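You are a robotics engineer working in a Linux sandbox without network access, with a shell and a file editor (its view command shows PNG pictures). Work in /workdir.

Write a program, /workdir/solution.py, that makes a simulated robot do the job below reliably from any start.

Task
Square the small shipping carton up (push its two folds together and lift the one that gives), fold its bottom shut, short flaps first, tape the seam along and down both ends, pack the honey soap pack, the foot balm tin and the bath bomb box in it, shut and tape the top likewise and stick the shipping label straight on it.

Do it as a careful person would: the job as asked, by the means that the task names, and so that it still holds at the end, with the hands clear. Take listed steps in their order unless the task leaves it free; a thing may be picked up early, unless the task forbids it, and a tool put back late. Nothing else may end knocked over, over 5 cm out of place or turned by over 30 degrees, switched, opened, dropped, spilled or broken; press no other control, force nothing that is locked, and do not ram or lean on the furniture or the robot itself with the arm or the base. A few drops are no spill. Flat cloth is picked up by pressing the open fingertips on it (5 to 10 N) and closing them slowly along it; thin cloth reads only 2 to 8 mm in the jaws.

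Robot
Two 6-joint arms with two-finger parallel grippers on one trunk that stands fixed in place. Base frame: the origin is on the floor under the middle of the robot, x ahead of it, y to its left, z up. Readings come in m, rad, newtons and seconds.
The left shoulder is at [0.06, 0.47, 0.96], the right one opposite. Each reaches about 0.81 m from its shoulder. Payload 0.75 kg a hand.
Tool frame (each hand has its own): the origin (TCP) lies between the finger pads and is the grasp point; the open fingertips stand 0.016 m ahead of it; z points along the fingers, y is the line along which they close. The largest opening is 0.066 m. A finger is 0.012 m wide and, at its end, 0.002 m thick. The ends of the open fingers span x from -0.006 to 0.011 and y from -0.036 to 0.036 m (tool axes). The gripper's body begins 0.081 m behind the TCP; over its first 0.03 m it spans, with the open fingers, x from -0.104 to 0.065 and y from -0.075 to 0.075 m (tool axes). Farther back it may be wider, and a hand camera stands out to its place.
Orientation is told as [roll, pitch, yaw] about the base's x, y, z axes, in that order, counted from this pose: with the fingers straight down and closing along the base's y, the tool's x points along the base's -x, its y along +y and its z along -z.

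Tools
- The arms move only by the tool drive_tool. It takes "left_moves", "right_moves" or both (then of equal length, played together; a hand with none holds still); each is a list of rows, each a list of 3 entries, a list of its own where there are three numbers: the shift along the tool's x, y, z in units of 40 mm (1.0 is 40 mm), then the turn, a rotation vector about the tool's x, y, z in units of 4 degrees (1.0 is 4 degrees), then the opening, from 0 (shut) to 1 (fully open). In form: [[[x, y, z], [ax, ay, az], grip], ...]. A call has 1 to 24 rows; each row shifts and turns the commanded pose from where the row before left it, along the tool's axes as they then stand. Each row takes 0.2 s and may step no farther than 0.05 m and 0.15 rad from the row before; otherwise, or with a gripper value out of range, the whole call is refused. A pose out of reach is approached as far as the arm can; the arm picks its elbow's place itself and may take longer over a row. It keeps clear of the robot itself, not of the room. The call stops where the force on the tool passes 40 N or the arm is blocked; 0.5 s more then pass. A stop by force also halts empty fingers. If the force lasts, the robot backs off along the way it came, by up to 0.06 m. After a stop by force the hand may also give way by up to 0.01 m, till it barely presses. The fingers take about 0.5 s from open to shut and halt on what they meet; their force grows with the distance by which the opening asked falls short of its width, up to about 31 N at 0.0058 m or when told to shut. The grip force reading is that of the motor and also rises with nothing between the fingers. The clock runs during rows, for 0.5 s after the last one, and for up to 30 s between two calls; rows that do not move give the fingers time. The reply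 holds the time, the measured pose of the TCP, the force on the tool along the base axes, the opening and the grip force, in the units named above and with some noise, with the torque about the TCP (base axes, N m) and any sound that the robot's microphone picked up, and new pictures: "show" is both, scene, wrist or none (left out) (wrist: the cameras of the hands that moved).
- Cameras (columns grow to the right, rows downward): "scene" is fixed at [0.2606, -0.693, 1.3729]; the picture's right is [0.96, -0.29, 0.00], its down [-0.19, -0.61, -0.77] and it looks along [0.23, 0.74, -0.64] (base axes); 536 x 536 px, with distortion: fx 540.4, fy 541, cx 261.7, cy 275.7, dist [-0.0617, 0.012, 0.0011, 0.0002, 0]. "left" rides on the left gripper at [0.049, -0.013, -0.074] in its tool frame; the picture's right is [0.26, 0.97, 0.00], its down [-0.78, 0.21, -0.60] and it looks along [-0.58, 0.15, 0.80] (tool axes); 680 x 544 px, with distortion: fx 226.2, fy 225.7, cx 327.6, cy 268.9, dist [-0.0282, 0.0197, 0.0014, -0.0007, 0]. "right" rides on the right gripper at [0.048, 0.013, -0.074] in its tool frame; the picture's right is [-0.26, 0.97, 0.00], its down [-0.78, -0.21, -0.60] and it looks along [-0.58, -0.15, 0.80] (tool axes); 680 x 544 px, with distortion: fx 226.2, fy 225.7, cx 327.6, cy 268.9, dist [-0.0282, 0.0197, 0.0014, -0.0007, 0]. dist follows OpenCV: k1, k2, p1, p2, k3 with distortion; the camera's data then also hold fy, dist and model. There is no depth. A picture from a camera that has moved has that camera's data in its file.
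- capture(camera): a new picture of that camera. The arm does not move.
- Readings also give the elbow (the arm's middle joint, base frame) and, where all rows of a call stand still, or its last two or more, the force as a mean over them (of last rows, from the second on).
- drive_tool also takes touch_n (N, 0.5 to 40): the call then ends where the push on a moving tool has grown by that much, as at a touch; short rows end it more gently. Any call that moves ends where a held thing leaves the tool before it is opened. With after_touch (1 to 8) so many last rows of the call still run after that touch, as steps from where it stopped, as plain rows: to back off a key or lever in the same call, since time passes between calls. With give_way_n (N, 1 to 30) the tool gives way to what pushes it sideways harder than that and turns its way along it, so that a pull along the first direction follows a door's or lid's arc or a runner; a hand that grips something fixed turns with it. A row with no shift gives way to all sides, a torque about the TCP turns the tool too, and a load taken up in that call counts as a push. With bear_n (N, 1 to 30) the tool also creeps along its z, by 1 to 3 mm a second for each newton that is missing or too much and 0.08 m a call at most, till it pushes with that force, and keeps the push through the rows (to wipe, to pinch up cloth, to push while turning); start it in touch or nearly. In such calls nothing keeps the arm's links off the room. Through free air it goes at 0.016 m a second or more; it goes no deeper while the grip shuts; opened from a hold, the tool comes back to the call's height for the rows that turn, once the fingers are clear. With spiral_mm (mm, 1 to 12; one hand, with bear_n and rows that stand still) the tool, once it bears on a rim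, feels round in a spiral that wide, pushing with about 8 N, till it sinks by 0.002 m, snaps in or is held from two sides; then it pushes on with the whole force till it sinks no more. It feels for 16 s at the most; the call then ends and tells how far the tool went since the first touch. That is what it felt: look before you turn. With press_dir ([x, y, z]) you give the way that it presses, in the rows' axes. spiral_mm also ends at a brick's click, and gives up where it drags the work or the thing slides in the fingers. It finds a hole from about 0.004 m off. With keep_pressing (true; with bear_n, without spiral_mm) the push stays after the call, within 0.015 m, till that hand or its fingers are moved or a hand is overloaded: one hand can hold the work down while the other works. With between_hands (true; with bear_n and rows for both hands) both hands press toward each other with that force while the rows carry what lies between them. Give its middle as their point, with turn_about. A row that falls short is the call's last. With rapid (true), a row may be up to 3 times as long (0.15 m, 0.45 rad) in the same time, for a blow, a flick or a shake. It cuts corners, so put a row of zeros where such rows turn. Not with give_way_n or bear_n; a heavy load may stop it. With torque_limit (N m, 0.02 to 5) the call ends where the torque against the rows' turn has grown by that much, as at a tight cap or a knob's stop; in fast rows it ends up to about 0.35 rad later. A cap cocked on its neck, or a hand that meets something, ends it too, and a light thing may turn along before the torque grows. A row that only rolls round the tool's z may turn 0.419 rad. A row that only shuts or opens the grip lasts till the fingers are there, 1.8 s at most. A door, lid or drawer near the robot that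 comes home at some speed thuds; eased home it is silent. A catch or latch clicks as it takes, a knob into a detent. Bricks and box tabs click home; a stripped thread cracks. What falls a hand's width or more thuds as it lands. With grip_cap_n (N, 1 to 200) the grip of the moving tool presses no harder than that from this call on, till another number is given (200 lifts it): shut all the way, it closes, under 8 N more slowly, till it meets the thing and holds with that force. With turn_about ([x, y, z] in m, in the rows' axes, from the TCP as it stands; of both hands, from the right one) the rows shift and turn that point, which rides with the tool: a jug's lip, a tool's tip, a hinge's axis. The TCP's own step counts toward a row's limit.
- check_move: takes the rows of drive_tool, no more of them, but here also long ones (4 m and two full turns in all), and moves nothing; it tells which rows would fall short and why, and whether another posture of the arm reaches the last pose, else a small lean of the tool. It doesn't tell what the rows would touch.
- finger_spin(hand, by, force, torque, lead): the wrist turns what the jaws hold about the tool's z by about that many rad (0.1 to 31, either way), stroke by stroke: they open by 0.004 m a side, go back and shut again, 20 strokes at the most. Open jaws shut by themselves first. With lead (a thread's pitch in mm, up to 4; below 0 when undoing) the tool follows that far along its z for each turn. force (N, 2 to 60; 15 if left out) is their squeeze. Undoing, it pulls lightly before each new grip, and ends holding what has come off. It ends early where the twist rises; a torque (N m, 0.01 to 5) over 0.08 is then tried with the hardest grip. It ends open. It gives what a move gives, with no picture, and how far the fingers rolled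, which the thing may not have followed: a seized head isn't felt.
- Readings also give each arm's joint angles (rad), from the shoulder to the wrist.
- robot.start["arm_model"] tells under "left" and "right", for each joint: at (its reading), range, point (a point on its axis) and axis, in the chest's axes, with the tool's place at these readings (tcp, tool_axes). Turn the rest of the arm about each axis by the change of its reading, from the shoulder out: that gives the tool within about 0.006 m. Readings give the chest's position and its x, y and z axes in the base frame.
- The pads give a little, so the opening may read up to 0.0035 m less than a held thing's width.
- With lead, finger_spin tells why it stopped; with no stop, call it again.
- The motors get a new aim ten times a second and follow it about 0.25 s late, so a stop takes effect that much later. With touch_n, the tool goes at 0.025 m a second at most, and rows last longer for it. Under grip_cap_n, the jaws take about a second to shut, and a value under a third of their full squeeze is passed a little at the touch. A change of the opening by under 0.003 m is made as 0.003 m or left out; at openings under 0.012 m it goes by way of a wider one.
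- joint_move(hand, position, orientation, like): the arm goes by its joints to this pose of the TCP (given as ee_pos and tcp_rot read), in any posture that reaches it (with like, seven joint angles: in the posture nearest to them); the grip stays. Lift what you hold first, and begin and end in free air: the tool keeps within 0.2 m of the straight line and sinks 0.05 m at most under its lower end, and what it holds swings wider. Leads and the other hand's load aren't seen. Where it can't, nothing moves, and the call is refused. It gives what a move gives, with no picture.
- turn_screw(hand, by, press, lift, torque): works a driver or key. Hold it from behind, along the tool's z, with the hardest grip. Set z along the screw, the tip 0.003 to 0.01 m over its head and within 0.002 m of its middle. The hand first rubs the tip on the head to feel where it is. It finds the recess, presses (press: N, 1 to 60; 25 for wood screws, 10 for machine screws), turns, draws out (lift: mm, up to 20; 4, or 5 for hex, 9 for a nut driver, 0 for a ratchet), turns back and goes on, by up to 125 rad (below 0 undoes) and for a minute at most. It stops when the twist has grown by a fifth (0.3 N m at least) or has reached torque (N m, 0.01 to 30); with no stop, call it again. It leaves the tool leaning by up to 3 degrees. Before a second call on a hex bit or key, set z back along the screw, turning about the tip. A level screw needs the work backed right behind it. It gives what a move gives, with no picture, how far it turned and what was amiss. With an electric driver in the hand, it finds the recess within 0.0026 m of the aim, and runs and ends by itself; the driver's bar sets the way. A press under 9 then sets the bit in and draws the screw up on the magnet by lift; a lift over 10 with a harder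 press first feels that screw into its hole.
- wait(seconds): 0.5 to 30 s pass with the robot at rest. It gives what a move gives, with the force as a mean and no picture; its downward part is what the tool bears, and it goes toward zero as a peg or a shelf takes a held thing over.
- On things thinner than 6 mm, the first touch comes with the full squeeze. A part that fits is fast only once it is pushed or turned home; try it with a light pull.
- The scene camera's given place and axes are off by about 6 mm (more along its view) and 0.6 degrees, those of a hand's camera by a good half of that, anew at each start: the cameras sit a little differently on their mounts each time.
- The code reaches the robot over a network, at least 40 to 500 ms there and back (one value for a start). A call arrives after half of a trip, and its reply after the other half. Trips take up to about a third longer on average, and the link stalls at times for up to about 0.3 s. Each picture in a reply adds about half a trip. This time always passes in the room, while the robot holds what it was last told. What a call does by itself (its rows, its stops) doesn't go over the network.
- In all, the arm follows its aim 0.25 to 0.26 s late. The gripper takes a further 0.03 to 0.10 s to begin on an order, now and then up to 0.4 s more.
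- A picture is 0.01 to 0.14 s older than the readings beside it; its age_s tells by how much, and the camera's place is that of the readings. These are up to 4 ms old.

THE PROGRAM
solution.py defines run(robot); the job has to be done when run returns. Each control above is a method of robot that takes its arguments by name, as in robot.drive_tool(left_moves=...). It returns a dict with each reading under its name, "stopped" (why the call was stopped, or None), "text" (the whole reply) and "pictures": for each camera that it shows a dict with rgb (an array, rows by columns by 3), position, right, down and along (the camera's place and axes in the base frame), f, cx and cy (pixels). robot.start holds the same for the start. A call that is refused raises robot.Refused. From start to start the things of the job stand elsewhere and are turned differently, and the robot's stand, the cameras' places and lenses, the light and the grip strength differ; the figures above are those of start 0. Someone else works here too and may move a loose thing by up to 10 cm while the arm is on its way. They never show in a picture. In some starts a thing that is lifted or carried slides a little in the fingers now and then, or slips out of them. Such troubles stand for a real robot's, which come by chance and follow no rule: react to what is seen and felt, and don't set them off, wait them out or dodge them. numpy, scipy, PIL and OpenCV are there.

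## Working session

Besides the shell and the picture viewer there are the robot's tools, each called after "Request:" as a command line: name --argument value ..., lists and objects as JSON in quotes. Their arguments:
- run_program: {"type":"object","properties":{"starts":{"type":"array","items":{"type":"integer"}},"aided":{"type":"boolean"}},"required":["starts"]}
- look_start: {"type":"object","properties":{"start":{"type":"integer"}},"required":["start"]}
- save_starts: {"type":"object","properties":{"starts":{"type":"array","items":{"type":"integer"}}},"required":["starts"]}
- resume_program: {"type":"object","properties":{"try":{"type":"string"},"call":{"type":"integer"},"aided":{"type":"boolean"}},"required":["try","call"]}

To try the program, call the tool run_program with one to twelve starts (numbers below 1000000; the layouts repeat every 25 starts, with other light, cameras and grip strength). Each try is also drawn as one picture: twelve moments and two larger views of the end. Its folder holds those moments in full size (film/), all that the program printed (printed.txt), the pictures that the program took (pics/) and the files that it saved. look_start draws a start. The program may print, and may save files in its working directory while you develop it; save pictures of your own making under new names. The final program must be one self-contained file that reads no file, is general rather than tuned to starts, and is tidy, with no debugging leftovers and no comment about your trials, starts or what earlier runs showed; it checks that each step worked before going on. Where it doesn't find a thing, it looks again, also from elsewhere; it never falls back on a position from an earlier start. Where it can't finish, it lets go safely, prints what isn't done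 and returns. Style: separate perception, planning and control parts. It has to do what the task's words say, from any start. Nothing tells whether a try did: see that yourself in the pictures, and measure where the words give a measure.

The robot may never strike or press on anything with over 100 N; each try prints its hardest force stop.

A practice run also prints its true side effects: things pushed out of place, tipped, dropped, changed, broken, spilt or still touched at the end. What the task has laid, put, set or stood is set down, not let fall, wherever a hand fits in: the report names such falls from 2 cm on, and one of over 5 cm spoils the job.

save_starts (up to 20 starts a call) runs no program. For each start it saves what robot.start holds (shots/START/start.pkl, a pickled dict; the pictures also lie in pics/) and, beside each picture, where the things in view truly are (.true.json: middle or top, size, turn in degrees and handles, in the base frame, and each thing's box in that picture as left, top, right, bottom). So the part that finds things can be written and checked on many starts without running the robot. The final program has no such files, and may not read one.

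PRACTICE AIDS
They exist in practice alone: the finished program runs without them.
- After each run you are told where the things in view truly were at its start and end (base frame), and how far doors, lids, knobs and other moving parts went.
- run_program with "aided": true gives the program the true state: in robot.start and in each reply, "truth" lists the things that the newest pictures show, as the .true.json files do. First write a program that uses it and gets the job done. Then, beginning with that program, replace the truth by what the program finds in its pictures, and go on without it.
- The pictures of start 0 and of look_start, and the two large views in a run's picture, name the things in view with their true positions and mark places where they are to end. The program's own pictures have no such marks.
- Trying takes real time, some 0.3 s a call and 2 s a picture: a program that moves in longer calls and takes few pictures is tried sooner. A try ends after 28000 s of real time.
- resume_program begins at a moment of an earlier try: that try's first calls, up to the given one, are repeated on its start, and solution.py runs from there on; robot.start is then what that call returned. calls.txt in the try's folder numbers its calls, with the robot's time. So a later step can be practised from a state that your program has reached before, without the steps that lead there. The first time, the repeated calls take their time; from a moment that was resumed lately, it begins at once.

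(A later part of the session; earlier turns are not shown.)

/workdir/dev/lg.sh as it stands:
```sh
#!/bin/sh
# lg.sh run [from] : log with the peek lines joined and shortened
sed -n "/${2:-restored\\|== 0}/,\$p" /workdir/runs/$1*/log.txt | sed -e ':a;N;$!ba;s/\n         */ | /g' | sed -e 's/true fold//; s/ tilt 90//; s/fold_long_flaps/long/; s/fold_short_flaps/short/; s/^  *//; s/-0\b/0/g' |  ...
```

```bash
cd /workdir && cat src/c_see.py
```

```text
from b_things import *

# ======================================================================
# Perception: things and cameras fitted to outlines in the pictures
# ======================================================================

# Hue of each material as (log R/G, log G/B), counted from that of the table top.
HUES = {"table": (0.0, 0.0), "card": (0.34, 0.2), "yellow": (0.36, 0.88), "purple": (0.36, -0.53),
        "grey": (0.14, -0.09), "blue": (-0.27, -0.5), "tape": (0.62, 0.6), "floor": (0.24, 0.0),
        "green": (-0.2, 0.11)}

# How far a thing may be from where it is expected: shift (m), turn and a carton's angles (rad).
ON_TABLE = np.array([0.1, 0.1, 0.0003, 0.1 * DEG, 0.1 * DEG, 40 * DEG])
IN_HAND = np.array([0.01, 0.01, 0.01, 8 * DEG, 8 * DEG, 8 * DEG])
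PIXEL_NOISE = 2.0
SURE = 0.6
CERTAIN = 0.75


def sample(image, pixels):
    return cv2.remap(image, pixels[..., 0].astype(np.float32), pixels[..., 1].astype(np.float32),
                     cv2.INTER_LINEAR, borderMode=cv2.BORDER_REPLICATE)


def disc(radius):
    return cv2.getStructuringElement(cv2.MORPH_ELLIPSE, (2 * radius + 1, 2 * radius + 1))


class View:
    """A picture with its camera and the material of each pixel; q are the joint readings of its arm."""

    def __init__(self, camera, picture, q=None, table_hue=None):
        self.camera, self.q = camera, q
        u, _, v = np.linalg.svd(np.array([picture["right"], picture["down"], picture["along"]]).T)
        self.position, self.R = self.told = np.array(picture["position"], float), u @ v
        self.focal = np.array([picture["f"], picture.get("fy", picture["f"])])
        self.middle = np.array([picture["cx"], picture["cy"]])
        self.lens = np.array(picture.get("dist", np.zeros(5)), float)
        self.logs = np.log(cv2.GaussianBlur(np.asarray(picture["rgb"], np.float32), (0, 0), 0.8) + 4)
        hue, light = self.logs[..., :2] - self.logs[..., 1:], self.logs.mean(2)
        green = (hue[..., 0] < -0.01) & (hue[..., 1] > hue[..., 0] + 0.16) & (light > np.log(55))
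        plain = green.sum() > 500
        self.table_hue = np.median(hue[green], 0) if table_hue is None and plain else table_hue
        self.hue = hue = hue - (0 if self.table_hue is None else self.table_hue)
        light = light - (np.median(light[green]) if plain else np.log(120))
        nearest = np.argmin([2 * (hue[..., 0] - a) ** 2 + (hue[..., 1] - b) ** 2 for a, b in HUES.values()], 0)
        self.masks = {name: nearest == k for k, name in enumerate(HUES)}
        pale = self.masks["grey"] | self.masks["floor"]
        self.dark = (light < -0.55) & (pale | (light < -1.2))
        self.masks["white"] = pale & (light > 0.05)
        self.hidden = self.dark.astype(np.float32)
        self.bodies = {}

    def body(self, colours):
        """How much each pixel belongs to a thing of these colours."""
        if colours not in self.bodies:
            mask = (np.any([self.masks[c] for c in colours], 0) & ~self.dark).astype(np.uint8)
            if "white" in colours:
                mask = cv2.morphologyEx(mask, cv2.MORPH_CLOSE, disc(3))
            elif len(colours) == 1 and colours != ("table",):
                full = np.array(HUES[colours[0]])
                mask |= cv2.dilate(mask, disc(3)) & (self.hue @ full > 0.45 * full @ full)
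            self.bodies[colours] = cv2.GaussianBlur(mask.astype(np.float32), (0, 0), 0.8)
        return self.bodies[colours]

    def project(self, points):
        local = (points - self.position) @ self.R
        depth = np.maximum(local[..., 2], 0.01)
        x, y = local[..., 0] / depth, local[..., 1] / depth
        k1, k2, p1, p2, k3 = self.lens
        r2 = np.minimum(x * x + y * y, 4.0)
        gain = 1 + r2 * (k1 + r2 * (k2 + r2 * k3))
        bent = np.stack([x * gain + 2 * p1 * x * y + p2 * (r2 + 2 * x * x),
                         y * gain + 2 * p2 * x * y + p1 * (r2 + 2 * y * y)], -1)
        return bent * self.focal + self.middle

    def on_level(self, pixel, height):
        flat = cv2.undistortPoints(((pixel - self.middle) / self.focal).reshape(1, 1, 2), np.eye(3), self.lens)
        ray = self.R @ np.append(flat, 1)
        return self.position + ray * (height - self.position[2]) / min(ray[2], -1e-3)

    def inside(self, pixels, margin=3):
        return ((pixels > margin) & (pixels < np.array(self.dark.shape[::-1]) - 1 - margin)).all(-1)

    def shadow_of(self, blocks):
        """The pixels that blocks cover."""
        cover = np.zeros(self.dark.shape, np.uint8)
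        steps = np.linspace(0, 1, 4)[:, None, None, None]
        points = (blocks[:, BLOCK_EDGES[:, 0]] * (1 - steps) + blocks[:, BLOCK_EDGES[:, 1]] * steps).swapaxes(0, 1)
        ahead = (points - self.position) @ self.R[:, 2] > 0.01
        for pixels, front in zip(np.round(np.clip(self.project(points), -2000, 2000) * 16).astype(np.int32), ahead):
            if front.sum() > 2:
                cv2.fillConvexPoly(cover, cv2.convexHull(pixels[front]), 1, shift=4)
        return cover


class Outline:
    """Points on the outline of a group of blocks in one view."""

    def __init__(self, view, blocks, spacing=0.008):
        self.view = view
        first, last = blocks[:, BLOCK_EDGES[:, 0]], blocks[:, BLOCK_EDGES[:, 1]]
        counts = (np.linalg.norm(last - first, axis=-1) / spacing).astype(int)
        planes = np.cross(first - view.position, last - view.position)
        sides = np.einsum("bej,bcj->bec", planes, blocks - view.position)
        which, edge = np.nonzero(((sides.min(2) > -1e-10) | (sides.max(2) < 1e-10)) & (counts > 0))
        n = counts[which, edge]
        self.share = ((np.arange(n.sum()) - np.repeat(n.cumsum() - n, n) + 0.5) / np.repeat(n, n))[:, None]
        self.which, self.ends = np.repeat(which, n), BLOCK_EDGES[np.repeat(edge, n)]
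        points = self.points(blocks)
        self.pixels = view.project(points)
        along = view.project(points + 0.002 * np.repeat((last - first)[which, edge], n, 0)) - self.pixels
        away = np.repeat((-planes * np.sign(sides.sum(2))[..., None])[which, edge], n, 0)
        outward = view.project(points + 0.001 * away / (np.linalg.norm(away, axis=1, keepdims=True) + 1e-12))
        self.normal = along[:, ::-1] * (1, -1) / (np.linalg.norm(along, axis=1, keepdims=True) + 1e-12)
        self.normal *= np.sign(((outward - self.pixels) * self.normal).sum(1))[:, None]
        self.keep(view.inside(self.pixels) & ((points - view.position) @ view.R[:, 2] > 0.02))
        if len(self.pixels):
            self.keep(sample(view.shadow_of(blocks), self.beside([2.0, 4.5])).max(1) == 0)

    def points(self, blocks):
        first, last = (blocks[..., self.which, end, :] for end in self.ends.T)
        return first * (1 - self.share) + last * self.share

    def beside(self, offsets):
        return self.pixels[:, None] + np.asarray(offsets)[:, None] * self.normal[:, None]

    def keep(self, chosen):
        for name in ("share", "which", "ends", "pixels", "normal"):
            setattr(self, name, getattr(self, name)[chosen])

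    def match(self, colours, reach):
        """Move the points to the nearest edge of a body of these colours, and drop those without one."""
        if not len(self.pixels):
            return
        offsets = np.arange(-reach - 4, reach + 5)
        pixels = self.beside(offsets)
        blind = np.maximum(sample(self.view.hidden, pixels) * (colours != LABEL.colours), ~self.view.inside(pixels, 1))
        windows = np.lib.stride_tricks.sliding_window_view(sample(self.view.body(colours), pixels), 9, 1)
        contrast = windows @ np.array([0, 1, 1, 0.5, 0, -0.5, -1, -1, 0]) / 2.5
        contrast *= np.lib.stride_tricks.sliding_window_view(blind, 9, 1)[..., 6:].min(2) < 0.5
        index = np.arange(len(pixels))
        best = (contrast * (1 - 0.5 * np.abs(offsets[4:-4]) / (reach + 1))).argmax(1)
        self.pixels = self.pixels + (offsets[4:-4][best] + windows[index, best][:, 2:7].sum(1) - 2.5)[:, None] * self.normal
        self.keep(contrast[index, best] > 0.55)

    def miss(self, points):
        return ((self.view.project(points) - self.pixels) * self.normal).sum(-1)


class Rig:
    """How the joints, shoulders and cameras truly stand against what the robot tells of them."""

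    JOINTS = np.array([1.5, 0.4, 0.4, 3.0, 2.0, 3.0]) * DEG
    BASE = np.array([0.006, 0.006, 0.004, 0.4 * DEG, 0.4 * DEG, 0.01 * DEG])
    MOUNT = np.array([0.004] * 3 + [0.35 * DEG] * 3)
    SPREAD = np.concatenate([JOINTS, BASE, MOUNT, JOINTS, BASE, MOUNT, 2 * MOUNT])

    def __init__(self):
        self.errors = np.zeros(len(self.SPREAD))

    def linkage(self, hand):
        return Linkage(hand, self.errors[18 * HANDS.index(hand):][:12])

    def place(self, view):
        """Put the view's camera where it truly was, and note how each error shifts and turns it."""
        position, R = view.told
        view.shifts, view.turns = np.zeros((2, len(self.errors), 3))
        k = 36
        if view.camera in HANDS:
            k = 18 * HANDS.index(view.camera) + 12
            read = Linkage(view.camera).forward(view.q)
            points, lines, true_p, true_R = self.linkage(view.camera).chain(view.q)
            position, R = true_p + true_R @ read.R.T @ (position - read.p), true_R @ read.R.T @ R
            view.shifts[k - 12:k - 6], view.turns[k - 12:k - 6] = np.cross(lines, position - points), lines
            view.shifts[k - 6:k - 3] = view.turns[k - 3:k] = np.eye(3)
            view.shifts[k - 3:k] = np.cross(np.eye(3), position - points[0])
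        view.position, view.R = position + R @ self.errors[k:k + 3], R @ turn(self.errors[k + 3:k + 6])
        view.shifts[k:k + 3] = view.turns[k + 3:k + 6] = R.T
        return view


def refine(things, spreads, views, reaches, rig=None):
    """Things moved onto their outlines; with a rig, that is corrected along with them."""
    starts = np.cumsum([0] + [len(spread) for spread in spreads])
    firmness = np.concatenate(list(spreads) + ([rig.SPREAD] if rig else [])) ** -2.0
    total = np.concatenate([np.zeros(starts[-1])] + ([rig.errors] if rig else []))
    for reach in reaches:
        slopes, misses = [np.zeros((0, len(total)))], [np.zeros(0)]
        for thing, first, last in zip(things, starts, starts[1:]):
            blocks = thing.blocks()
            changes = np.array([thing.moved(step).blocks() - blocks for step in 1e-4 * np.eye(last - first)]) / 1e-4
            for view in views:
                outline = Outline(view, blocks)
                outline.match(thing.colours, reach)
                points = outline.points(blocks)
                misses.append(outline.miss(points))
                rise = (outline.miss(points + 1e-4 * np.eye(3)[:, None]) - misses[-1]).T / 1e-4
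                slopes.append(np.zeros((len(points), len(total))))
                slopes[-1][:, first:last] = (outline.points(changes) * rise).sum(2).T
                if rig:
                    slopes[-1][:, starts[-1]:] = -rise @ view.shifts.T - np.cross(points - view.position, rise) @ view.turns.T
        slopes, misses, step = np.concatenate(slopes), np.concatenate(misses), np.zeros(len(total))
        noise = max(PIXEL_NOISE, reach / 2)
        for _ in range(5):
            weighted = slopes.T / (1 + ((misses + slopes @ step) / (0.3 * reach)) ** 2) / noise ** 2
            step = -np.linalg.solve(weighted @ slopes + np.diag(firmness), weighted @ misses + firmness * total)
        total += step
        things = [thing.moved(step[first:last]) for thing, first, last in zip(things, starts, starts[1:])]
        if rig:
            rig.errors = total[starts[-1]:].copy()
            for view in views:
                rig.place(view)
    return things


def agreement(thing, views):
    """The share of the thing's visible outline that the pictures bear out."""
    blocks, found, wanted = thing.blocks(), 0, 0
    for view in views:
        outline = Outline(view, blocks)
        if len(outline.pixels):
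            if thing.colours != LABEL.colours:
                outline.keep(sample(view.hidden, outline.beside([-3.0, 0.0, 3.0])).max(1) < 0.5)
            wanted += len(outline.pixels)
            outline.match(thing.colours, 3)
            found += (np.abs(outline.miss(outline.points(blocks))) < 2.5).sum()
    return found / (wanted + 5)


def sightings(thing, views):
    """Places over the table where a patch of the thing's colours has about the thing's size."""
    places = []
    for view in views:
        mask = cv2.morphologyEx((view.body(thing.colours) > 0.5).astype(np.uint8), cv2.MORPH_OPEN, disc(2))
        _, _, stats, centres = cv2.connectedComponentsWithStats(mask)
        for area, centre in zip(stats[1:, 4], centres[1:]):
            place = view.on_level(centre, thing.blocks()[..., 2].mean())
            if area > 60 and 0.15 < place[0] < 0.85 and abs(place[1]) < 0.8:
                ratio = area / max(1, view.shadow_of(thing.centred(place).blocks()).sum())
                if 0.3 < ratio < 2.5:
                    places.append((abs(np.log(ratio)), place))
    distinct = []
    for _, place in sorted(places, key=lambda one: one[0] - sum(np.linalg.norm(one[1] - p) < 0.03 for _, p in places)):
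        if all(np.linalg.norm(place - other) > 0.03 for other in distinct):
            distinct.append(place)
    return distinct[:6]


def overlap(thing, views):
    """How much of the thing falls on its colours in the pictures."""
    blocks = thing.blocks()
    points = (0.75 * blocks + 0.25 * blocks.mean(1, keepdims=True)).reshape(1, -1, 3)
    return sum(sample(view.body(thing.colours), pixels)[view.inside(pixels)].sum()
               for view in views for pixels in [view.project(points)])


def best_fit(guesses, spread, views):
    """The guess that fits the pictures best, refined, and its agreement with them."""
    guesses = sorted(guesses, key=lambda guess: -overlap(guess, views))[:8]
    rough = [refine([guess], [spread], views, (24, 14, 8))[0] for guess in guesses]
    if not rough:
        return None, 0.0
    if len(rough) > 1:
        rough.sort(key=lambda thing: -agreement(thing, views))
    thing = refine(rough[:1], [spread], views, (10, 6, 4, 3))[0]
    return thing, agreement(thing, views)


def guesses_for(thing, views):
    """The thing, resting as it does, at each of its sightings and turned every way."""
    if thing.name == GUN.name:
        roll, _ = best_fit(guesses_for(ROLL.at(thing.p), views), ON_TABLE, views)
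        return [thing.at(roll.p - R @ ROLL_IN_GUN, R) for R in map(about_z, np.arange(0, 360, 10) * DEG) if roll]
    middle = thing.blocks().mean((0, 1)) - thing.middle
    return [thing.centred(place - Q @ middle, Q @ thing.R) for place in sightings(thing, views)
            for Q in [about_z(a * DEG) for a in range(0, max(thing.symmetry, 1), 15)]]


def spread_of(thing):
    """How far a thing may be from where it is expected. A flap that is shut or bears the carton stays as it is."""
    if not isinstance(thing, Carton):
        return ON_TABLE
    flaps = np.where(thing.angles[1:] > 80, 1.0, [10.0] * 4 + [2.0] * 4) if thing.R[2, 2] > 0.9 else np.ones(8)
    return np.concatenate([ON_TABLE, np.append(1.5 if thing.angles[1:].max() > 80 else 10.0, flaps) * DEG])


def search(thing, views):
    """The thing wherever on the table the pictures show it, or None."""
    found, share = best_fit(guesses_for(thing, views), spread_of(thing), views)
    return found if share > SURE else None


def locate(guesses, views):
    """A thing in the state that fits the pictures best, at its expected place or else elsewhere; or None."""
    found, share = max((best_fit([guess], spread_of(guess), views) for guess in guesses), key=lambda fit: fit[1])
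    if share > CERTAIN:
        return found
    found, share = max([(found, share)] + [best_fit(guesses_for(guess, views), spread_of(guess), views) for guess in guesses],
                       key=lambda fit: fit[1])
    return found if share > SURE else None


def confirm(thing, views):
    """The thing corrected by pictures from close by, or None if it is no longer there."""
    found = refine([thing], [spread_of(thing) / 25], views, (14, 9, 5, 3))[0]
    return found if agreement(found, views) > SURE and np.linalg.norm(found.middle - thing.middle) < 0.012 else None


def short_flap_angle(carton, side, views):
    """The angle at which a folded short flap's edge shows as a step from its lit face to the dim inside."""
    hinge, along, _ = carton.hinge(side)
    angles = np.arange(30, 116, 2)
    outward, face = np.array([carton.flap_axes(side, a) for a in angles]).swapaxes(0, 1)[:, :, None]
    edge = hinge + np.linspace(-0.055, 0.055, 12)[:, None] * along + FLAP * outward + CARD / 2 * face
    contrast = np.zeros(len(angles))
    for view in views:
        pixels = view.project(edge)
        normal = (view.project(edge + 0.002 * along) - pixels)[..., ::-1] * (1, -1)
        normal *= 2 * np.sign((normal * (view.project(edge + 0.002 * outward) - pixels)).sum(-1, keepdims=True))
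        inner, outer, light = pixels - normal, pixels + normal, view.logs.mean(2)
        seen = (view.inside(pixels) & (sample(view.body(carton.colours), inner) > 0.5)
                & (sample(view.hidden * ~view.masks["card"], outer) < 0.5))
        contrast += (np.clip(sample(light, inner) - sample(light, outer), -0.1, 0.3) * seen).mean(1)
    return angles[contrast.argmax()] if contrast.max() > 0.35 else carton.flap(side)


def gun_in_view(gun, hand, views):
    """The gun in the tool axes of the hand that holds it, corrected by the pictures."""
    found = refine([gun.carried(ORIGIN, hand)], [IN_HAND], views, (20, 14, 8, 5, 3))[0]
    if agreement(found, views) < SURE / 2:
        raise Failed("the tape gun does not hang from the hand as it should")
    return found.carried(hand, ORIGIN)


def seen_on_table(views, cells, colour):
    """For each view and each place of the table's plane, whether it is seen in that colour."""
    seen = []
    for view in views:
        pixels = view.project(cells)
        ahead = view.inside(pixels) & ((cells - view.position) @ view.R[:, 2] > 0.05)
        seen.append(ahead & (sample((view.masks[colour] & ~view.dark).astype(np.float32), pixels) > 0.9))
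    return np.array(seen)


def largest_patch(mask):
    _, labels, stats, _ = cv2.connectedComponentsWithStats(cv2.morphologyEx(mask.astype(np.uint8), cv2.MORPH_OPEN, disc(1)))
    if len(stats) < 2:
        raise Failed("the table is not in sight")
    return labels == 1 + stats[1:, 4].argmax()


def map_table(views):
    """The table's outline as half planes, and the leaflet that stands at its back."""
    cells = np.stack(np.meshgrid(np.arange(0.1, 1.0, 0.01), np.arange(-1.0, 0.8, 0.01), [TABLE]), -1)[:, :, 0]
    table = seen_on_table(views, cells, "table")
    outward = np.array([((view.position[0] > cells[..., 0]) | (cells[..., 0] > 0.38))
                        & ((view.position[1] < cells[..., 1]) | (cells[..., 1] < 0.2)) for view in views])
    top = largest_patch((table & outward).any(0) & (table.sum(0) > 1))
    edges = ConvexHull(cells[top][:, :2]).equations
    within = (cells[..., :2] @ edges[:, :2].T + edges[:, 2]).max(-1) < 0
    hidden = cells[largest_patch(within & (seen_on_table(views, cells, "white").sum(0) > 2 + 3 * table.sum(0)))]
    foot = hidden[hidden[:, 0] < hidden[:, 0].min() + 0.08]
    guess = LEAFLET.at([foot[:, 0].mean() + 0.03, foot[:, 1].mean(), TABLE])
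    return edges, refine([guess], [ON_TABLE / (2, 2, 1, 1, 1, 4)], views, (24, 14, 8, 5))[0]


class World:
    """What is known of the cameras and arms, the table, and the things on it."""

    def __init__(self):
        self.rig, self.hues = Rig(), {}
        self.edges = self.leaflet = self.feeder = None
        self.things = {}

    def view(self, camera, picture, q):
        view = View(camera, picture, q, self.hues.get(camera))
        self.hues[camera] = view.table_hue
        return self.rig.place(view)

    def survey(self, views):
        """Correct the rig by the things in sight and find them all; the names of those that are not found."""
        kinds = [Carton().lying(np.zeros(3), -90), SOAP.resting(), BOMB.resting(), LABEL.resting(LABEL_LEVEL)]
        marks = [search(kind, [view for view in views if view.camera == "scene"]) or search(kind, views) for kind in kinds]
        marks = [mark for mark in marks if mark]
        marks = refine(marks, [spread_of(mark) for mark in marks], views, (30, 24, 18, 12, 8, 5, 3, 3), self.rig)
        self.things = {mark.name: mark for mark in marks if agreement(mark, views) > SURE}
        for kind in kinds + [TIN.resting(), GUN.resting()]:
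            self.things[kind.name] = self.things.get(kind.name) or search(kind, views)
        missing = [name for name, thing in self.things.items() if thing is None]
        if not missing:
            self.edges, self.leaflet = map_table(views)
            self.things["carton"] = self.carton.lying(self.carton.middle, wrap(self.carton.azimuth + 90, 180) - 90)
            self.take_label(self.things[LABEL.name])
        return missing

    def take_label(self, label):
        self.things[LABEL.name] = label = label.at(label.p, about_z(wrap(azimuth_of(label.R[:, 0]), 180) * DEG))
        self.feeder = FEEDER.at(label.p, label.R)

    @property
    def carton(self):
        return self.things["carton"]

    def margin(self, points):
        """How far points lie within the table's edges, at the least."""
        return -(points.reshape(-1, 3)[:, :2] @ self.edges[:, :2].T + self.edges[:, 2]).max()
```

```bash
cd /workdir && sh dev/lg.sh 065_start2 "== 5" 200 | head -70
```

```text
== 5 fold the long flaps of the bottom #474 t630 cpu26
confirm #483 t641 carton [403 -77 865] az-86.7 [91 -2 2 92 88] err[0 0 -1]~1  91.2 [-1 1 95 91] [0 1 0 0] yaw -86.0 agree 0.87 0s
ready for bring #485 right room 12 to [435 -90 865] -41
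lug:211 #486 R[324 -81 974] lag[0 -1 1] a0.5 w35.8 F[0 0 1]
lug:211 #487 R[324 -81 974] lag[0 -1 2] a0.6 w2.6 F[0 0 3]
lug:212 #488 R[384 -149 974] lag[0 -1 1] a0.1 w2.2 F[0 2 5]
lug:214 #489 R[384 -149 973] lag[0 -1 2] a0.2 w36.2 F[0 0 0]
lug:215 #490 R[384 -150 1015] lag[-1 0 0] a0.2 w36.2 F[-1 0 0]
locate #499 t664 carton [441 -92 864] az-41.7 [88 -2 1 92 88] err[-1 -1 -2]~1  87.4 [-1 1 95 91] [0 1 ? 0] yaw -41.0 agree 0.91 0s
confirm #512 t680 carton [441 -91 864] az-41.3 [88 -2 1 92 88] err[-1 0 -2]~1  87.4 [-1 1 95 91] [0 1 0 0] yaw -41.0 agree 0.93 0s
ready for long #517 left room 12 
long:107 #518 L[470 -17 973] lag[1 1 1] a0.1 w35.8 F[1 1 0]
long:107 #519 L[469 -17 970] lag[1 1 4] a0.2 w2.6 F[-1 0 2]
long.0 #520 R[341 -163 968] lag[0 -1 -1] a0.3 w38.1 F[-1 -1 1] L[469 -17 970] lag[2 2 4] a0.1 w2.6 F[0 0 1] | [0 1 -2]~1  87.4 [-1 1 95 91] [0 1 0 ?] yaw -41.0
long.1 #522 R[349 -155 969] lag[0 0 1] a0.1 w45.4 F[-2 -2 0] L[469 -18 970] lag[2 2 4] a0.2 w2.6 F[0 1 1] | [0 1 -2]~1  87.4 [2 1 95 91] [0 1 0 ?] yaw -41.0
long.2 #524 R[357 -147 971] lag[-1 1 -2] a0.4 w53.1 F[-5 -5 1] L[470 -16 970] lag[1 0 4] a0.4 w2.6 F[4 5 2] | [-1 0 -3]~1  87.4 [13 3 95 91] [0 1 0 ?] yaw -41.0 tilt 91
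long.3 #526 R[364 -138 968] lag[-1 -1 -2] a0.5 w61.1 F[-5 -5 1] L[469 -17 970] lag[2 1 4] a0.4 w2.6 F[5 3 2] | [0 1 -3]~1  87.4 [28 3 95 91] [0 0 0 ?] yaw -41.0
long.4 #528 R[371 -131 963] lag[-1 -1 -4] a0.8 w63.7 F[-5 -5 2] L[468 -18 970] lag[3 2 4] a0.7 w2.6 F[3 4 0] | [1 2 -3]~1  87.4 [41 3 95 91] [0 0 0 ?] yaw -41.0
long.5 #530 R[376 -124 955] lag[-2 -2 -6] a1.1 w64.0 F[-4 -4 4] L[468 -19 971] lag[3 3 4] a0.7 w2.6 F[3 2 3] | [1 2 -2]~1  87.4 [53 3 95 91] [0 0 0 ?] yaw -42.0
long.6 #532 R[379 -120 949] lag[-3 -4 -12] a1.7 w64.3 F[-3 -4 9] L[468 -18 970] lag[3 3 4] a0.6 w2.6 F[0 3 3] | [1 1 -2]~1  87.4 [60 2 95 91] [0 0 0 ?] yaw -42.0
long.7 #534 R[383 -118 948] lag[-6 -5 -23] a3.3 w63.7 F[-2 -4 20] L[473 -14 970] lag[-2 -1 4] a0.4 w2.6 F[-1 3 4] | [-3 -2 -2]~1  87.4 [58 2 95 91] [-4 4 0 ?] yaw -42.0
long.8 #536 R[385 -115 948] lag[-9 -8 -34] a4.8 w63.7 F[-1 -4 29] L[475 -12 970] lag[-5 -4 4] a0.6 w2.6 F[-2 4 5] | [-5 -5 -2]~2  87.4 [57 2 95 91] [-7 7 0 ?] yaw -42.0
long.9 #538 R[389 -111 948] lag[-7 -6 -34] a4.6 w64.0 F[-6 -7 24] L[480 -8 969] lag[-9 -8 5] a1.0 w2.6 F[0 5 0] | [-10 -10 -1]~2  87.4 [57 2 95 91] [-12 9 0 ?] yaw -42.0
press [0 0 23] #544 R[381 -118 932] lag[1 1 6] a0.7 w65.9 F[2 0 7]
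long:110 #545 L[472 -17 970] lag[-1 1 4] a0.4 w36.5 F[1 -1 0]
long:111 #546 L[470 -14 1012] lag[1 -2 2] a0.2 w36.5 F[0 0 -1]
long.0 #553 L[492 21 968] lag[3 0 0] a0.4 w39.4 F[5 -3 0] R[381 -120 930] lag[1 3 7] a0.8 w65.9 F[-1 -1 6] | [0 1 -2]~2  87.4 [78 1 95 91] [0 -1 0 ?] yaw -42.0
long.1 #555 L[485 13 966] lag[2 -2 2] a0.9 w48.3 F[3 -1 -1] R[381 -120 929] lag[1 3 8] a1.0 w65.9 F[0 -1 6] | [0 1 -2]~2  87.4 [78 2 95 91] [0 -1 0 ?] yaw -42.0
long.2 #557 L[473 -3 972] lag[5 4 -5] a0.7 w57.3 F[4 4 -1] R[380 -120 927] lag[2 3 10] a1.5 w65.9 F[-4 -5 5] | [1 2 -3]~2  87.4 [81 20 95 91] [1 -1 0 ?] yaw -42.0
long.3 #559 L[460 -15 971] lag[12 8 -8] a1.4 w65.6 F[4 4 1] R[380 -120 927] lag[2 3 10] a1.4 w65.9 F[-3 -4 5] | [1 1 -2]~1  88.3 [81 36 95 91] [1 -1 0 ?] yaw -42.0
long.4 #561 L[450 -25 962] lag[15 11 -11] a1.8 w65.9 F[4 -2 2] R[380 -120 927] lag[2 3 10] a1.3 w65.9 F[-1 -2 6] | [1 1 -2]~2  88.4 [80 16 95 91] [0 0 0 ?] yaw -42.0
long.5 #563 L[452 -25 950] lag[11 8 -11] a1.6 w65.9 F[1 0 2] R[380 -120 927] lag[2 3 10] a1.3 w65.9 F[0 -1 4] | [1 1 -2]~1  88.3 [80 15 95 91] [0 0 0 ?] yaw -42.0
long.6 #565 L[454 -23 926] lag[7 4 0] a0.8 w65.9 F[0 0 2] R[380 -120 927] lag[2 3 11] a1.3 w65.9 F[1 0 5] | [1 2 -2]~2  87.4 [81 15 95 91] [0 0 0 ?] yaw -42.0
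long.7 #567 L[455 -23 915] lag[7 4 -1] a1.0 w65.9 F[0 0 4] R[380 -120 927] lag[2 3 11] a1.3 w65.9 F[1 -1 5] | [0 2 -2]~2  87.4 [81 12 95 91] [0 0 0 ?] yaw -42.0
long.8 #569 L[454 -26 914] lag[2 1 -1] a0.6 w65.9 F[-1 2 8] R[380 -120 927] lag[2 3 11] a1.3 w65.9 F[0 0 4] | [0 2 -2]~2  87.4 [81 16 95 91] [0 0 0 ?] yaw -42.0
press [0 0 0] #571 L[454 -25 914] lag[2 0 0] a0.5 w65.9 F[-1 0 10]
long.0 #573 R[379 -121 920] lag[-2 -3 0] a0.5 w65.9 F[2 3 4] L[459 -18 920] lag[3 0 0] a0.8 w65.9 F[-1 -1 -1] | [1 2 -2]~1  87.5 [86 10 95 90] [1 0 0 ?] yaw -42.0
long.1 #575 R[378 -122 935] lag[-1 -1 -3] a0.2 w65.9 F[0 0 0] L[461 -18 932] lag[0 -1 0] a0.6 w65.9 F[0 0 -2] | [0 1 -2]~2  87.4 [71 10 95 90] [0 1 0 ?] yaw -42.0
long.2 #577 R[377 -124 945] lag[-1 -1 -2] a0.4 w65.9 F[-1 0 0] L[462 -15 943] lag[1 -2 2] a0.5 w65.9 F[-2 0 -1] | [-3 -2 -2]~2  87.4 [59 10 95 90] [0 1 0 ?] yaw -42.0
long.3 #579 R[374 -126 954] lag[-1 -1 0] a0.5 w65.9 F[2 1 1] L[466 -11 957] lag[0 -3 0] a0.7 w65.9 F[-1 0 -1] | [-4 -3 -2]~3  87.4 [49 10 95 90] [0 1 0 ?] yaw -43.0
long.4 #581 R[371 -131 965] lag[-1 0 0] a0.5 w65.9 F[1 2 0] L[472 -4 968] lag[-1 -3 1] a0.6 w65.9 F[-2 2 -1] | [-4 -3 -2]~3  87.4 [49 10 95 90] [0 1 0 ?] yaw -43.0
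long:120 #583 R[366 -156 989] lag[-1 0 1] a0.4 w65.9 F[1 0 -1] L[477 20 994] lag[-1 -1 -1] a0.5 w65.9 F[3 -2 0]
locate #592 t766 carton [445 -88 864] az-42.7 [88 46 10 92 88] err[0 0 -2]~1  87.4 [49 10 95 90] [0 1 0 0] yaw -43.0 agree 0.92 0s
confirm #604 t780 carton [446 -87 864] az-42.7 [88 46 10 92 88] err[0 1 -2]~1  87.4 [49 10 95 90] [0 1 0 0] yaw -43.0 agree 0.91 0s
ready for long #608 left room 12 
long:107 #609 L[470 -22 979] lag[1 2 -6] a0.7 w35.8 F[2 -3 1]
long:107 #610 L[470 -22 979] lag[1 1 -6] a0.6 w2.6 F[1 -2 0]
long.0 #611 R[371 -125 968] lag[-1 -3 -5] a0.5 w65.9 F[-2 -1 0] L[447 -41 979] lag[24 20 -6] a2.9 w2.6 F[1 -2 1] | [27 19 -2]~5  87.4 [49 10 95 90] [1 -1 0 ?] yaw -45.0
long.1 #613 R[378 -119 961] lag[-2 -3 -10] a1.4 w65.6 F[-3 -4 5] L[449 -38 978] lag[22 18 -5] a2.8 w2.6 F[1 -2 0] | [24 16 -2]~5  87.4 [66 10 95 90] [-2 1 0 ?] yaw -45.0
long.2 #615 R[382 -114 954] lag[-4 -5 -15] a2.1 w65.3 F[-2 -2 9] L[450 -37 978] lag[21 16 -5] a2.5 w2.6 F[-1 -2 0] | [23 14 -2]~5  87.4 [83 10 95 90] [-4 3 0 ?] yaw -45.0
long.3 #617 R[386 -111 951] lag[-6 -6 -24] a3.4 w64.6 F[-1 -1 18] L[454 -33 977] lag[17 12 -4] a1.8 w2.6 F[-3 -1 0] | [19 10 -2]~5  87.4 [90 9 95 90] [-8 7 0 ?] yaw -45.0
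long.4 #619 R[389 -109 951] lag[-9 -9 -36] a5.1 w64.3 F[-1 -3 24] L[458 -29 977] lag[13 9 -4] a1.4 w2.6 F[-2 -1 0] | [16 7 -1]~5  87.4 [90 9 95 90] [-11 10 0 ?] yaw -45.0
long.5 #621 R[394 -104 949] lag[-8 -7 -35] a4.4 w64.6 F[-5 -5 24] L[462 -25 976] lag[8 5 -3] a0.9 w2.6 F[-1 0 0] | [11 3 0]~5  87.4 [90 9 95 90] [-16 15 0 ?] yaw -45.0
press [0 0 36] #625 R[386 -110 950] lag[-1 -1 0] a0.5 w64.6 F[2 2 8]
long:110 #626 L[467 -22 979] lag[4 2 -6] a0.9 w35.8 F[0 -1 0]
long:111 #627 L[463 -26 1012] lag[3 1 1] a0.5 w35.5 F[-3 4 -1]
long.0 #634 L[496 17 970] lag[1 -1 -2] a0.3 w45.4 F[5 -2 0] R[385 -111 951] lag[0 0 -1] a0.6 w65.3 F[1 -1 8] | [21 12 -2]~5  87.6 [90 10 95 90] [-6 3 0 ?] yaw -45.0
long.1 #636 L[472 -7 971] lag[17 15 -3] a2.0 w53.8 F[2 -2 -2] R[386 -111 951] lag[0 -1 -1] a0.4 w65.6 F[-1 -1 8] | [20 12 -2]~6  87.6 [89 11 95 90] [-6 4 0 ?] yaw -45.0
long.2 #638 L[463 -15 970] lag[19 15 -4] a2.2 w61.4 F[4 -1 2] R[386 -111 950] lag[-1 -1 0] a0.4 w65.6 F[-2 -3 6] | [21 12 -2]~5  87.6 [89 24 95 90] [-6 3 0 ?] yaw -45.0
long.3 #640 L[459 -20 969] lag[16 13 -10] a1.9 w65.9 F[3 2 3] R[386 -110 950] lag[0 -1 0] a0.5 w65.9 F[-2 -3 7] | [20 12 -2]~5  87.4 [89 32 95 90] [-6 3 0 ?] yaw -45.0
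long.4 #642 L[463 -20 966] lag[8 8 -18] a2.0 w65.9 F[4 0 6] R[386 -110 950] lag[0 -1 0] a0.5 w65.9 F[-1 -2 8] | [20 12 -2]~5  87.4 [89 33 95 90] [-6 3 0 ?] yaw -45.0
long.5 #644 L[470 -16 959] lag[-1 1 -23] a2.1 w65.9 F[2 2 5] R[386 -111 950] lag[0 0 0] a0.4 w65.6 F[-1 -2 9] | [21 12 -2]~5  87.4 [90 30 95 90] [-6 3 0 ?] yaw -45.0
long.6 #646 L[477 -13 943] lag[-10 -3 -19] a2.4 w65.9 F[2 3 9] R[386 -112 950] lag[0 0 0] a0.5 w65.6 F[0 -1 11] | [21 13 -2]~6  87.4 [90 33 95 90] [-6 3 0 ?] yaw -45.0
long.7 #648 L[485 -6 931] lag[-17 -10 -17] a2.7 w65.9 F[3 -1 7] R[385 -112 950] lag[0 0 0] a0.4 w65.6 F[0 -1 11] | [21 13 -2]~5  87.4 [90 23 95 90] [-5 2 0 ?] yaw -45.0
long.8 #650 L[488 -1 919] lag[-26 -21 -5] a2.9 w65.6 F[4 3 6] R[385 -112 950] lag[0 0 0] a0.4 w65.6 F[-2 -3 11] | [21 13 -2]~5  87.4 [90 17 95 90] [-5 2 0 ?] yaw -45.0
press [0 0 0] #652 L[488 0 913] lag[-26 -22 1] a3.2 w65.9 F[3 5 10]
long.0 #654 R[388 -110 950] lag[-8 -8 -30] a3.9 w64.6 F[-2 -4 27] L[491 5 915] lag[-23 -20 4] a2.9 w65.0 F[6 1 -3] | [18 8 -2]~5  88.0 [90 15 95 90] [-10 5 0 ?] yaw -45.0
long.1 #656 R[382 -115 952] lag[-2 -2 -20] a2.2 w65.6 F[-2 -1 8] L[482 -2 930] lag[-15 -14 1] a1.6 w65.6 F[2 1 -1] | [25 14 -2]~5  88.3 [88 15 94 90] [-2 3 0 ?] yaw -45.0
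long.2 #658 R[380 -117 955] lag[-1 -2 -10] a1.4 w65.6 F[0 1 4] L[477 -7 944] lag[-9 -8 -2] a0.9 w65.9 F[2 0 -1] | [25 16 -3]~5  87.6 [79 15 94 90] [-2 3 0 ?] yaw -45.0 tilt 89
long.3 #660 R[376 -120 962] lag[0 -2 -5] a0.6 w65.6 F[1 2 2] L[474 -10 958] lag[-3 -2 -4] a0.5 w65.9 F[-2 1 -1] | [25 16 -4]~5  87.4 [63 15 94 90] [-3 3 0 ?] yaw -45.0 tilt 89
```

```bash
cd /workdir && ls runs/041* runs/064_start2 && cat runs/041*/log.txt | cut -c1-200 | head -60; ls runs/041*/*.py 2>/dev/null
```

```text
runs/041_start2:
calls.txt
data.pkl
film
film.png
log.txt
pics
printed.txt
solution.py

runs/064_start2:
calls.txt
film
film.png
log.txt
looks.pkl
pics
printed.txt
solution.py
state.pkl
restored /workdir/runs/038_start2/data.pkl press
[wait] t=261 L[ 0.382 -0.047  0.932] e[ 2. -1. 11.] F[ 1. -0. 10.] w66 a1
      C[0.391, -0.157, 0.866] y1.0 t90 Bb=90 Bt=3 bw=88 Fb=1 Ft=0 Lb=97 lw=92 Rb=90 rw=92
[up] t=263 L[ 0.378 -0.017  0.982] e[ -2.  -2. -19.] F[ 2. -3. -2.] w66 a2
      C[0.391, -0.156, 0.866] y0.0 t90 Bb=53 Bt=2 bw=88 Fb=0 Ft=0 Lb=97 lw=92 Rb=86 rw=92
[away] t=265 L[0.383 0.184 1.022] e[ 3. -1. -9.] F[ 2. -0. -0.] w66 a2
[ 0.391 -0.079  0.911] [1. 0. 0.]
[lift] t=266 R[ 0.448 -0.152  0.993] e[ -2.  -5. -17.] F[-1. -1. -2.] w2 a2
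      C[0.387, -0.159, 0.882] y-1.0 t93 Bb=53 Bt=1 bw=88 Fb=-2 Ft=0 Lb=97 lw=92 Rb=86 rw=92
[turn] t=268 R[ 0.413 -0.131  0.999] e[ -2.  -4. -11.] F[-1. -2. -2.] w2 a2
      C[0.356, -0.115, 0.886] y-25.0 t94 Bb=53 Bt=1 bw=88 Fb=-2 Ft=0 Lb=97 lw=92 Rb=86 rw=92
[set] t=270 R[ 0.414 -0.129  0.98 ] e[-1. -3. -5.] F[ 1. -1.  2.] w2 a1
      C[0.36, -0.11, 0.867] y-25.0 t90 Bb=52 Bt=2 bw=88 Fb=1 Ft=0 Lb=97 lw=92 Rb=86 rw=92
J left t=271.9 None err mm [ -1.    3.5 -10.7] deg [ 0.8  1.1 -0.2] [0.627, 0.628, 0.0, 1.063, 0.613, 1.395, 0.086]
[pre] t=273 L[0.415 0.035 0.949] e[-2.  3. -9.] F[-3.  3. -1.] w66 a2 R[ 0.414 -0.129  0.979] e[ 1. -4. -6.] F[-0. -1.  3.] w3 a1
[fold70] t=276 L[0.412 0.02  0.93 ] e[ 3.  6. -4.] F[-1.  2.  1.] w66 a1 R[ 0.414 -0.129  0.979] e[ 1. -4. -6.] F[ 0. -2.  3.] w2 a1
      C[0.36, -0.11, 0.866] y-25.0 t90 Bb=70 Bt=1 bw=89 Fb=1 Ft=0 Lb=97 lw=91 Rb=88 rw=91
[fold90] t=277 L[0.414 0.016 0.918] e[1. 2. 2.] F[-0.  1.  6.] w66 a0 R[ 0.414 -0.13   0.979] e[-1. -4. -6.] F[-2. -1.  2.] w2 a1
      C[0.359, -0.111, 0.866] y-25.0 t90 Bb=82 Bt=0 bw=90 Fb=1 Ft=1 Lb=97 lw=90 Rb=89 rw=90
[press] t=278 L[0.415 0.014 0.91 ] e[2. 0. 9.] F[-1.  5. 15.] w66 a1
      C[0.359, -0.112, 0.866] y-25.0 t90 Bb=90 Bt=-1 bw=91 Fb=2 Ft=2 Lb=97 lw=89 Rb=90 rw=89
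[open] t=280 R[ 0.414 -0.13   0.978] e[-1. -3. -7.] F[-1. -1. -0.] w33 a1
      C[0.358, -0.113, 0.866] y-25.0 t90 Bb=90 Bt=-1 bw=91 Fb=1 Ft=3 Lb=97 lw=89 Rb=90 rw=89
[up] t=282 R[ 0.414 -0.13   1.029] e[ -1.  -3. -16.] F[-0. -1. -1.] w33 a2
[away] t=283 R[ 0.371 -0.215  1.056] e[-2.  2. -9.] F[1. 2. 0.] w33 a2
      C[0.358, -0.113, 0.866] y-25.0 t90 Bb=90 Bt=-2 bw=91 Fb=1 Ft=3 Lb=97 lw=89 Rb=90 rw=89
J right t=286.1 None err mm [-1.8  1.  -8.8] deg [-0.9  1.2  0.3] [0.649, -0.15, 0.0, 2.356, 1.424, 0.401, -0.14]
[pre] t=287 L[0.415 0.012 0.91 ] e[ 2. -2.  9.] F[-1.  2. 14.] w66 a1 R[ 0.335 -0.163  0.96 ] e[-1. -2. -3.] F[-0.  0.  0.] w66 a1
      C[0.358, -0.114, 0.866] y-25.0 t90 Bb=90 Bt=-2 bw=91 Fb=1 Ft=3 Lb=97 lw=89 Rb=90 rw=89
[fold20] t=290 L[0.414 0.012 0.91 ] e[22. 13.  9.] F[ 4.  5. 14.] w66 a3 R[ 0.347 -0.132  0.959] e[-0. -7. -8.] F[-3. -7.  1.] w66 a1
      C[0.358, -0.114, 0.866] y-25.0 t90 Bb=90 Bt=-2 bw=91 Fb=14 Ft=3 Lb=97 lw=89 Rb=90 rw=89
[fold30] t=291 L[0.414 0.012 0.91 ] e[22. 13.  9.] F[ 3.  6. 13.] w66 a3 R[ 0.352 -0.124  0.957] e[ 1. -8. -8.] F[-4. -7.  2.] w66 a1
      C[0.358, -0.114, 0.866] y-25.0 t90 Bb=90 Bt=-2 bw=91 Fb=24 Ft=3 Lb=97 lw=89 Rb=90 rw=89
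[fold45] t=292 L[0.414 0.012 0.91 ] e[16.  9.  9.] F[ 0.  7. 12.] w66 a2 R[ 0.358 -0.113  0.952] e[ 1. -6. -4.] F[-3. -5.  4.] w66 a1
      C[0.358, -0.114, 0.866] y-25.0 t90 Bb=90 Bt=-2 bw=91 Fb=38 Ft=3 Lb=97 lw=89 Rb=90 rw=89
[fold60] t=294 L[0.414 0.012 0.91 ] e[9. 4. 9.] F[-1.  4. 12.] w66 a2 R[ 0.362 -0.104  0.944] e[ 1. -3. -0.] F[-2. -2.  5.] w66 a0
      C[0.358, -0.114, 0.866] y-25.0 t90 Bb=90 Bt=-2 bw=91 Fb=51 Ft=3 Lb=97 lw=89 Rb=90 rw=89
[fold90] t=296 L[0.414 0.013 0.91 ] e[ 1. -1.  9.] F[ 1.  0. 12.] w66 a1 R[ 0.366 -0.098  0.925] e[1. 0. 4.] F[-0.  0.  6.] w66 a1
      C[0.358, -0.114, 0.866] y-25.0 t90 Bb=90 Bt=-2 bw=91 Fb=75 Ft=3 Lb=97 lw=89 Rb=90 rw=89
[press] t=298 R[ 0.366 -0.097  0.916] e[2. 2. 7.] F[-1. -0.  9.] w66 a1
      C[0.359, -0.112, 0.866] y-25.0 t90 Bb=90 Bt=-0 bw=91 Fb=84 Ft=2 Lb=97 lw=89 Rb=90 rw=89
runs/041_start2/solution.py
```

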